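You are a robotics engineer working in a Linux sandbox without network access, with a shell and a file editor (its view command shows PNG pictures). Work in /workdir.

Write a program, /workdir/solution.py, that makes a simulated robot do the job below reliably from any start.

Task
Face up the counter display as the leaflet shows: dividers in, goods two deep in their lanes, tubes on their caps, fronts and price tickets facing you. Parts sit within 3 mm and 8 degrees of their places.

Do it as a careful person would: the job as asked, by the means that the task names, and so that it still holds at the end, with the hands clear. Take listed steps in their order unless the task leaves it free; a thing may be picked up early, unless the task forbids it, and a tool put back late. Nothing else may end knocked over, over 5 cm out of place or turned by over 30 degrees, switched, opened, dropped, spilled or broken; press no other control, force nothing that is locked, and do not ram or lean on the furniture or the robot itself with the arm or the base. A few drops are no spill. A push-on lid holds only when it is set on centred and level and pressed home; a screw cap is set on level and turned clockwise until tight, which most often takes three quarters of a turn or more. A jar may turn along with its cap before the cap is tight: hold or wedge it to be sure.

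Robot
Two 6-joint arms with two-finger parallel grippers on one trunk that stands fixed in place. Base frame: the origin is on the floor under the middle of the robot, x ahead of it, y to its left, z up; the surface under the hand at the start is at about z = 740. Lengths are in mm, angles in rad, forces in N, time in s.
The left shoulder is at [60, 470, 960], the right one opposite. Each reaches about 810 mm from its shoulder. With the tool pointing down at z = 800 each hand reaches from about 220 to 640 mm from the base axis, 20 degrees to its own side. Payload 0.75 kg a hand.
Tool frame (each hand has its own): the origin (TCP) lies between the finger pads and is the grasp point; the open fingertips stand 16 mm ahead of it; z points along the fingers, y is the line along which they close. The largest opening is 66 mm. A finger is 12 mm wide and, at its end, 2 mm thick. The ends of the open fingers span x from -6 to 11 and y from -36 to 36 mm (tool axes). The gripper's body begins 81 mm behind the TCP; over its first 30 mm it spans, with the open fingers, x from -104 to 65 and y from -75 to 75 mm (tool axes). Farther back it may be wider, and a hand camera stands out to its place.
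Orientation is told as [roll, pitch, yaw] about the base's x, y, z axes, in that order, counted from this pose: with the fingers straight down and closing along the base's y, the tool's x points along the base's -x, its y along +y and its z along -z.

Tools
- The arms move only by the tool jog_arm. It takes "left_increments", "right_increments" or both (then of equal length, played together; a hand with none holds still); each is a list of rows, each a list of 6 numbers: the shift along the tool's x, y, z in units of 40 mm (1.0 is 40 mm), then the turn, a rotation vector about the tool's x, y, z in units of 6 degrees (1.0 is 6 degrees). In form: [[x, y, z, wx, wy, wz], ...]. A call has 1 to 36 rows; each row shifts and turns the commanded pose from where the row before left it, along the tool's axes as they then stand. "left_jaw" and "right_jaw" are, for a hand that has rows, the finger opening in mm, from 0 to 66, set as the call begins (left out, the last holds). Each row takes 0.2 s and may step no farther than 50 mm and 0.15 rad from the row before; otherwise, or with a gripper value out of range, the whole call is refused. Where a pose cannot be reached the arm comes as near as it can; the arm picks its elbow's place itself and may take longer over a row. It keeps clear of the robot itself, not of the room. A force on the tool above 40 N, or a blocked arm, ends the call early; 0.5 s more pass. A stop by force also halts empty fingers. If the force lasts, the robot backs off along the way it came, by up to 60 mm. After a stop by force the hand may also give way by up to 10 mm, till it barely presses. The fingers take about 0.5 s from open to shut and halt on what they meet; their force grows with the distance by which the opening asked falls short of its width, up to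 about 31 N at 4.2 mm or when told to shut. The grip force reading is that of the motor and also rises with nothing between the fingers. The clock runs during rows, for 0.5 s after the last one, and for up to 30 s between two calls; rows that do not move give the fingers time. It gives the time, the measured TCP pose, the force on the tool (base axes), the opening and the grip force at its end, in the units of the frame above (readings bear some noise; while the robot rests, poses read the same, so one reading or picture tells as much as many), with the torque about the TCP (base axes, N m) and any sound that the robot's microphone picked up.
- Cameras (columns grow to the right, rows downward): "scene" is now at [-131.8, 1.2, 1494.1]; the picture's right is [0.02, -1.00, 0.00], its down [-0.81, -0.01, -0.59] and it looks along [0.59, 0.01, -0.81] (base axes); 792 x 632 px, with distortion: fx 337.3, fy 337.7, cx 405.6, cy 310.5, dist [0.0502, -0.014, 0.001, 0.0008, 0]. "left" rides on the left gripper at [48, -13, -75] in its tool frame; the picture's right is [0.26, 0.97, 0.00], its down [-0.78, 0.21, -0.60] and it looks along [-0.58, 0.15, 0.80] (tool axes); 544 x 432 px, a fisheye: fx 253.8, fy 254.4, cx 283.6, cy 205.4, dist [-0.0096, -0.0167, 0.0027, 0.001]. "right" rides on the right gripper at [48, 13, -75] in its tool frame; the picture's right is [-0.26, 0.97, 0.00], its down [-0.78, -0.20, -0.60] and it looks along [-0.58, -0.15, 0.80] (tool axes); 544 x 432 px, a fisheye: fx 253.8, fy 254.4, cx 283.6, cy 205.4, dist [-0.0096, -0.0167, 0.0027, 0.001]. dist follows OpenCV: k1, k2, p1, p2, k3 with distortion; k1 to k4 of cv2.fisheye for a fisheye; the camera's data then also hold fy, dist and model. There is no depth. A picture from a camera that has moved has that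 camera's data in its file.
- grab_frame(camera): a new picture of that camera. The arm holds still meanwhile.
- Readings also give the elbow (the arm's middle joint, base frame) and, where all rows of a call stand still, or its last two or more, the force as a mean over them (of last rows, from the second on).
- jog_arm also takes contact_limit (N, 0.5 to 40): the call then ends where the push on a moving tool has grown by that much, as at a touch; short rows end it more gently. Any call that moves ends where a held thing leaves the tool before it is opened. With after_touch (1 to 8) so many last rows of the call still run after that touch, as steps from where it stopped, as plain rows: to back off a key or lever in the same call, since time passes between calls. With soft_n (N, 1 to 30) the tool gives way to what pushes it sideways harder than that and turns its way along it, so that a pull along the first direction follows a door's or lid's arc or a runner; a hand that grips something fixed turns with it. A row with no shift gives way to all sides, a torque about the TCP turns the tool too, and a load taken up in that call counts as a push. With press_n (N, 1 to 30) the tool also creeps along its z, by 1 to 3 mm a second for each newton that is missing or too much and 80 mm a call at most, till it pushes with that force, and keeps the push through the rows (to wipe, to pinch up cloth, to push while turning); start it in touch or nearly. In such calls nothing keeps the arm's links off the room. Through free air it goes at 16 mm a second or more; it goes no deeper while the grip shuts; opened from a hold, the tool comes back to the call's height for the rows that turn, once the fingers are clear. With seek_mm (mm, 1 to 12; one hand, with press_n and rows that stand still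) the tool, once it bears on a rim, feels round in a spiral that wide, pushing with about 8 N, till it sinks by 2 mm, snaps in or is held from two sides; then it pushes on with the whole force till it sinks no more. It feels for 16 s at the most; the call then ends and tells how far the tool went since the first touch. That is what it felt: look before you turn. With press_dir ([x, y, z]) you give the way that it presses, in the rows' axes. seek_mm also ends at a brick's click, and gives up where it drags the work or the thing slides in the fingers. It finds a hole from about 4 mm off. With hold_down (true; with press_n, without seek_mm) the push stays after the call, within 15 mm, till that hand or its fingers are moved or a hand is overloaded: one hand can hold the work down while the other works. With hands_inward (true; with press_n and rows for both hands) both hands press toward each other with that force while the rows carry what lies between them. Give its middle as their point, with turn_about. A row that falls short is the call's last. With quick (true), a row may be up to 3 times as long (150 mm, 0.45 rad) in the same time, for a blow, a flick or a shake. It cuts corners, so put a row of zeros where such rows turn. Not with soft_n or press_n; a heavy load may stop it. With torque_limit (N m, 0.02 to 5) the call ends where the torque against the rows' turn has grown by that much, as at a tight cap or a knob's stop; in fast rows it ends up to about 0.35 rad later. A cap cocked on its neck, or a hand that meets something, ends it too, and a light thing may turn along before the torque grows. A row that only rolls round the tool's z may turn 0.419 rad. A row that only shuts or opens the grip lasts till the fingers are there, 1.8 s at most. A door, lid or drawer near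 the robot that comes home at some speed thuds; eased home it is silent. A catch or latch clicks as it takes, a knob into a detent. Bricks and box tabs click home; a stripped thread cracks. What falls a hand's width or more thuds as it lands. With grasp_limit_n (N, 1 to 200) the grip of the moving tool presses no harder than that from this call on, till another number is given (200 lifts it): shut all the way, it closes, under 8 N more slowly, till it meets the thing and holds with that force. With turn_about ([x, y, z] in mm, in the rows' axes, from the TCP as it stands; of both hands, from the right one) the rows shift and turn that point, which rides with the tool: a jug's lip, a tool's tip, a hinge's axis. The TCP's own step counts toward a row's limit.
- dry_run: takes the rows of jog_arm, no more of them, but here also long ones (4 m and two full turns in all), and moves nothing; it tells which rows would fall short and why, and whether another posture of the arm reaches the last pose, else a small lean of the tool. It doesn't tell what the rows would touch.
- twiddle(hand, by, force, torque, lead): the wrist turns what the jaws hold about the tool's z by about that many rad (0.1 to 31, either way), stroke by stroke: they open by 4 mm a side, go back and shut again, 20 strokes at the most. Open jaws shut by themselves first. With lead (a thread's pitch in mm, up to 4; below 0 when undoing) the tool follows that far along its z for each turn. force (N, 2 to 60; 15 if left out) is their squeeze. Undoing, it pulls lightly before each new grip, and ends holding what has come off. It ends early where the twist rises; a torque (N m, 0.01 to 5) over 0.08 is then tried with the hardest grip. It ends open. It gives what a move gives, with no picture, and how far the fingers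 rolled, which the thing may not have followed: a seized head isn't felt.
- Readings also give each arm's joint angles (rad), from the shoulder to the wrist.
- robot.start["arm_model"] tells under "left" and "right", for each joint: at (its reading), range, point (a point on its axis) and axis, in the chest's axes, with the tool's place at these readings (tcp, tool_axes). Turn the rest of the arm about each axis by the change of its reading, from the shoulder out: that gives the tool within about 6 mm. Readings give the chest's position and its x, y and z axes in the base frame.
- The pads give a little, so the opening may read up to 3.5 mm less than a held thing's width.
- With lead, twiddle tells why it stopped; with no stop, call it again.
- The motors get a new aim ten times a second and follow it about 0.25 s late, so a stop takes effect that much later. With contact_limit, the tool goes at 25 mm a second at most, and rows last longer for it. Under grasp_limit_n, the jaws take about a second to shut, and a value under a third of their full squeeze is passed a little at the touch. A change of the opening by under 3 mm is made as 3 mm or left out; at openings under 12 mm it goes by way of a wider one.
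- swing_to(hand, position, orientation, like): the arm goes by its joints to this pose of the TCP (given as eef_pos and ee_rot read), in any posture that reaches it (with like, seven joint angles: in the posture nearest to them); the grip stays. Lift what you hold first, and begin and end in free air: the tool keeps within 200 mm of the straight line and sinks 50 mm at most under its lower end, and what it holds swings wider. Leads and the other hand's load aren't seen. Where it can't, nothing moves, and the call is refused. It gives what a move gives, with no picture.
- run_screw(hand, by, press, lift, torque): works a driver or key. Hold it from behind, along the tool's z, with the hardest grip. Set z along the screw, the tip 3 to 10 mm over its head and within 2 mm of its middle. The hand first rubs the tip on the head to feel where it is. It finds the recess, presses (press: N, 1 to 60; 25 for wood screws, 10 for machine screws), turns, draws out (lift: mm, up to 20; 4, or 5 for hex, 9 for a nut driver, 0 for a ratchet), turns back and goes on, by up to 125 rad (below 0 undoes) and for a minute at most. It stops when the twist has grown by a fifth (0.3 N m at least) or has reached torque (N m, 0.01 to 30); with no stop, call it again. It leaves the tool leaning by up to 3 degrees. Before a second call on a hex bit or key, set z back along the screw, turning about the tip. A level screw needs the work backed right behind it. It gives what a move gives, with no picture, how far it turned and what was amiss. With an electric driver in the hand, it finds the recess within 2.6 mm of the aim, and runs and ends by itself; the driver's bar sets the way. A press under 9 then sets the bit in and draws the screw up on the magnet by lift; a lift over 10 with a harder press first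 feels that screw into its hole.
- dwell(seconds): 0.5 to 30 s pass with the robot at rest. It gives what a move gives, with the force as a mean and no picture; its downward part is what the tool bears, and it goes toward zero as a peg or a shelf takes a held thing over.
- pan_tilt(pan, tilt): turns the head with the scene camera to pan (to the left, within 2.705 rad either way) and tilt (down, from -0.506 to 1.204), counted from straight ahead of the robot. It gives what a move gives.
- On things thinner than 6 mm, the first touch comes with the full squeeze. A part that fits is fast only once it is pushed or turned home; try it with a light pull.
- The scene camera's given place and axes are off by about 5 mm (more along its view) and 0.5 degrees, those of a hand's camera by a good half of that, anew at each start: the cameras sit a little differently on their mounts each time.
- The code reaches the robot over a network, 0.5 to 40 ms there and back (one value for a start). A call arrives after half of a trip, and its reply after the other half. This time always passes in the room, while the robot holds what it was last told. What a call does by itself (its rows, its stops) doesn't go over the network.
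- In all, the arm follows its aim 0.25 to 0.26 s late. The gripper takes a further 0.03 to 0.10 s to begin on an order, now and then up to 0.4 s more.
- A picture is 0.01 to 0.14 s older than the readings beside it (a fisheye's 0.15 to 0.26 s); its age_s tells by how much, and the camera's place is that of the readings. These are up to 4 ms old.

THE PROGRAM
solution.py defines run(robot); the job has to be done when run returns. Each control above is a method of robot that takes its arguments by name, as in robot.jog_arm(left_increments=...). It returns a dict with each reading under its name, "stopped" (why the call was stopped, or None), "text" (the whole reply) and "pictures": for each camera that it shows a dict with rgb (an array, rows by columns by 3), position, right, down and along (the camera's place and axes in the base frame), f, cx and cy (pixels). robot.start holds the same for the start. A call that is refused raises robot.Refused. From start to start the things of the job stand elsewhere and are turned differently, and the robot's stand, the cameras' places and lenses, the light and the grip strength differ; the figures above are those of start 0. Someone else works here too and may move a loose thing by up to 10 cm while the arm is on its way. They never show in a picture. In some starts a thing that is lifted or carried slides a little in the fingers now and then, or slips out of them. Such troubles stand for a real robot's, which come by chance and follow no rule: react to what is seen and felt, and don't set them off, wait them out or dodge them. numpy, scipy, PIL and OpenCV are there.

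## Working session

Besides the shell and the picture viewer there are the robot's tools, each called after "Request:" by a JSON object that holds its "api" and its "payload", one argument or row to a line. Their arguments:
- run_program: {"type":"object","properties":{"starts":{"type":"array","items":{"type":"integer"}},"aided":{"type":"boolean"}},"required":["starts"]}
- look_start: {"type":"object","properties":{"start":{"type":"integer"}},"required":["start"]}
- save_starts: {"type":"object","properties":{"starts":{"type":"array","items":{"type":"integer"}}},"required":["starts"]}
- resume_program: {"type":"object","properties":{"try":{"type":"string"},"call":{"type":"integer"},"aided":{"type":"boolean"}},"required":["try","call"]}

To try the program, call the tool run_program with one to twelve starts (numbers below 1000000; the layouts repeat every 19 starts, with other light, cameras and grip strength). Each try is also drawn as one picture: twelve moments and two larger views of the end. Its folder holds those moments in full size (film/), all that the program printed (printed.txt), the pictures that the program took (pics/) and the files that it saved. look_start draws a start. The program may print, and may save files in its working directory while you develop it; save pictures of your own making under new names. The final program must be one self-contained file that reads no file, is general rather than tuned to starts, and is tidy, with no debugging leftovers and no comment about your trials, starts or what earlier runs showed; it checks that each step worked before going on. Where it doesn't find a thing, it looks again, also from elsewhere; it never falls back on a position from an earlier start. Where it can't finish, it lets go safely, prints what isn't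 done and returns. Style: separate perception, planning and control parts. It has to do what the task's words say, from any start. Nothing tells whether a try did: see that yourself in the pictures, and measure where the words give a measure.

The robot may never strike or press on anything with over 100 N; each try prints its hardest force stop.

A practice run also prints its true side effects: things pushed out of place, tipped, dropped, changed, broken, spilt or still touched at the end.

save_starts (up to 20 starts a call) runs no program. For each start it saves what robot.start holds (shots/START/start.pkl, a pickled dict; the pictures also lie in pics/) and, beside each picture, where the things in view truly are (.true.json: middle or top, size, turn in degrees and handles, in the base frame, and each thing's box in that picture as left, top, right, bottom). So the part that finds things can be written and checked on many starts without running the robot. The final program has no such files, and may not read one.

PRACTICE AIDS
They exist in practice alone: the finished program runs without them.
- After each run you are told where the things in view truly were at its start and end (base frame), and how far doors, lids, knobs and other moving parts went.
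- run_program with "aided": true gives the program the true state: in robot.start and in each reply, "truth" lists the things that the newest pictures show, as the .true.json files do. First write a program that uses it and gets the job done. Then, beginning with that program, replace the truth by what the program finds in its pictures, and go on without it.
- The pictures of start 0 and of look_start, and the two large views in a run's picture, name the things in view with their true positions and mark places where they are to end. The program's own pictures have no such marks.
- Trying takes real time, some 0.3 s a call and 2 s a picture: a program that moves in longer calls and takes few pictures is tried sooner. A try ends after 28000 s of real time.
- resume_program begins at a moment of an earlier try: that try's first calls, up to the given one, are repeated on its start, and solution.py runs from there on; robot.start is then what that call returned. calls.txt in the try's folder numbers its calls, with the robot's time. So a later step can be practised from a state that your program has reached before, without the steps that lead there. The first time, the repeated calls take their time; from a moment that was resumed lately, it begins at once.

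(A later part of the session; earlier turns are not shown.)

View /workdir/v/end042b.png

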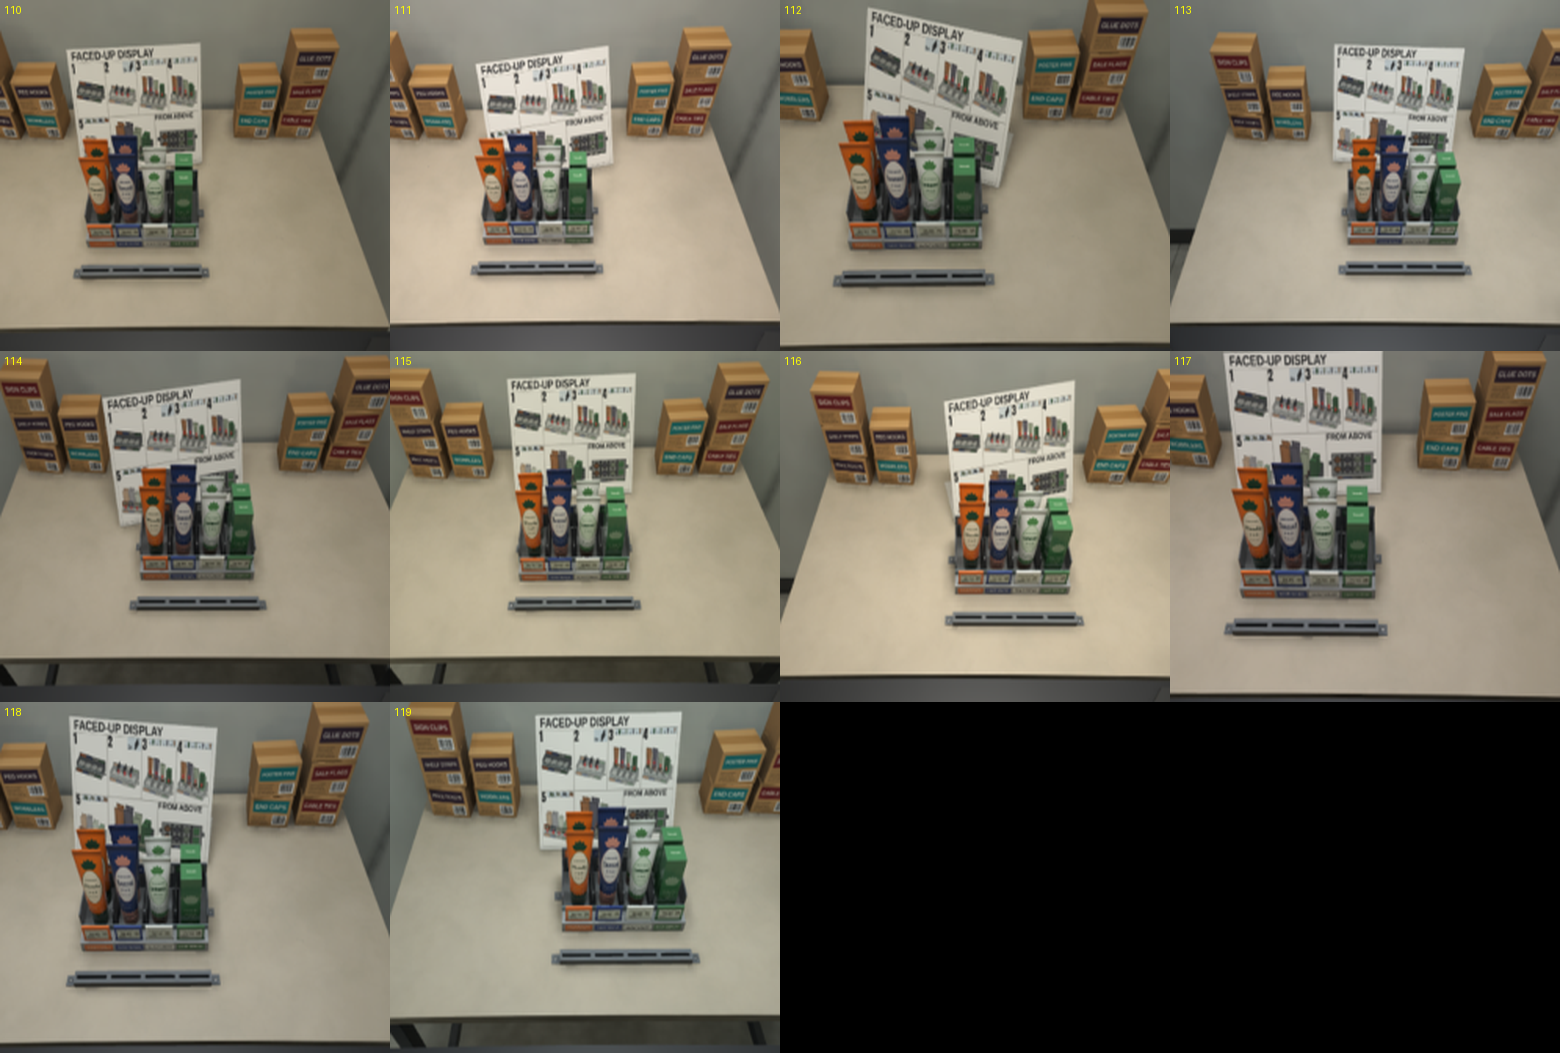

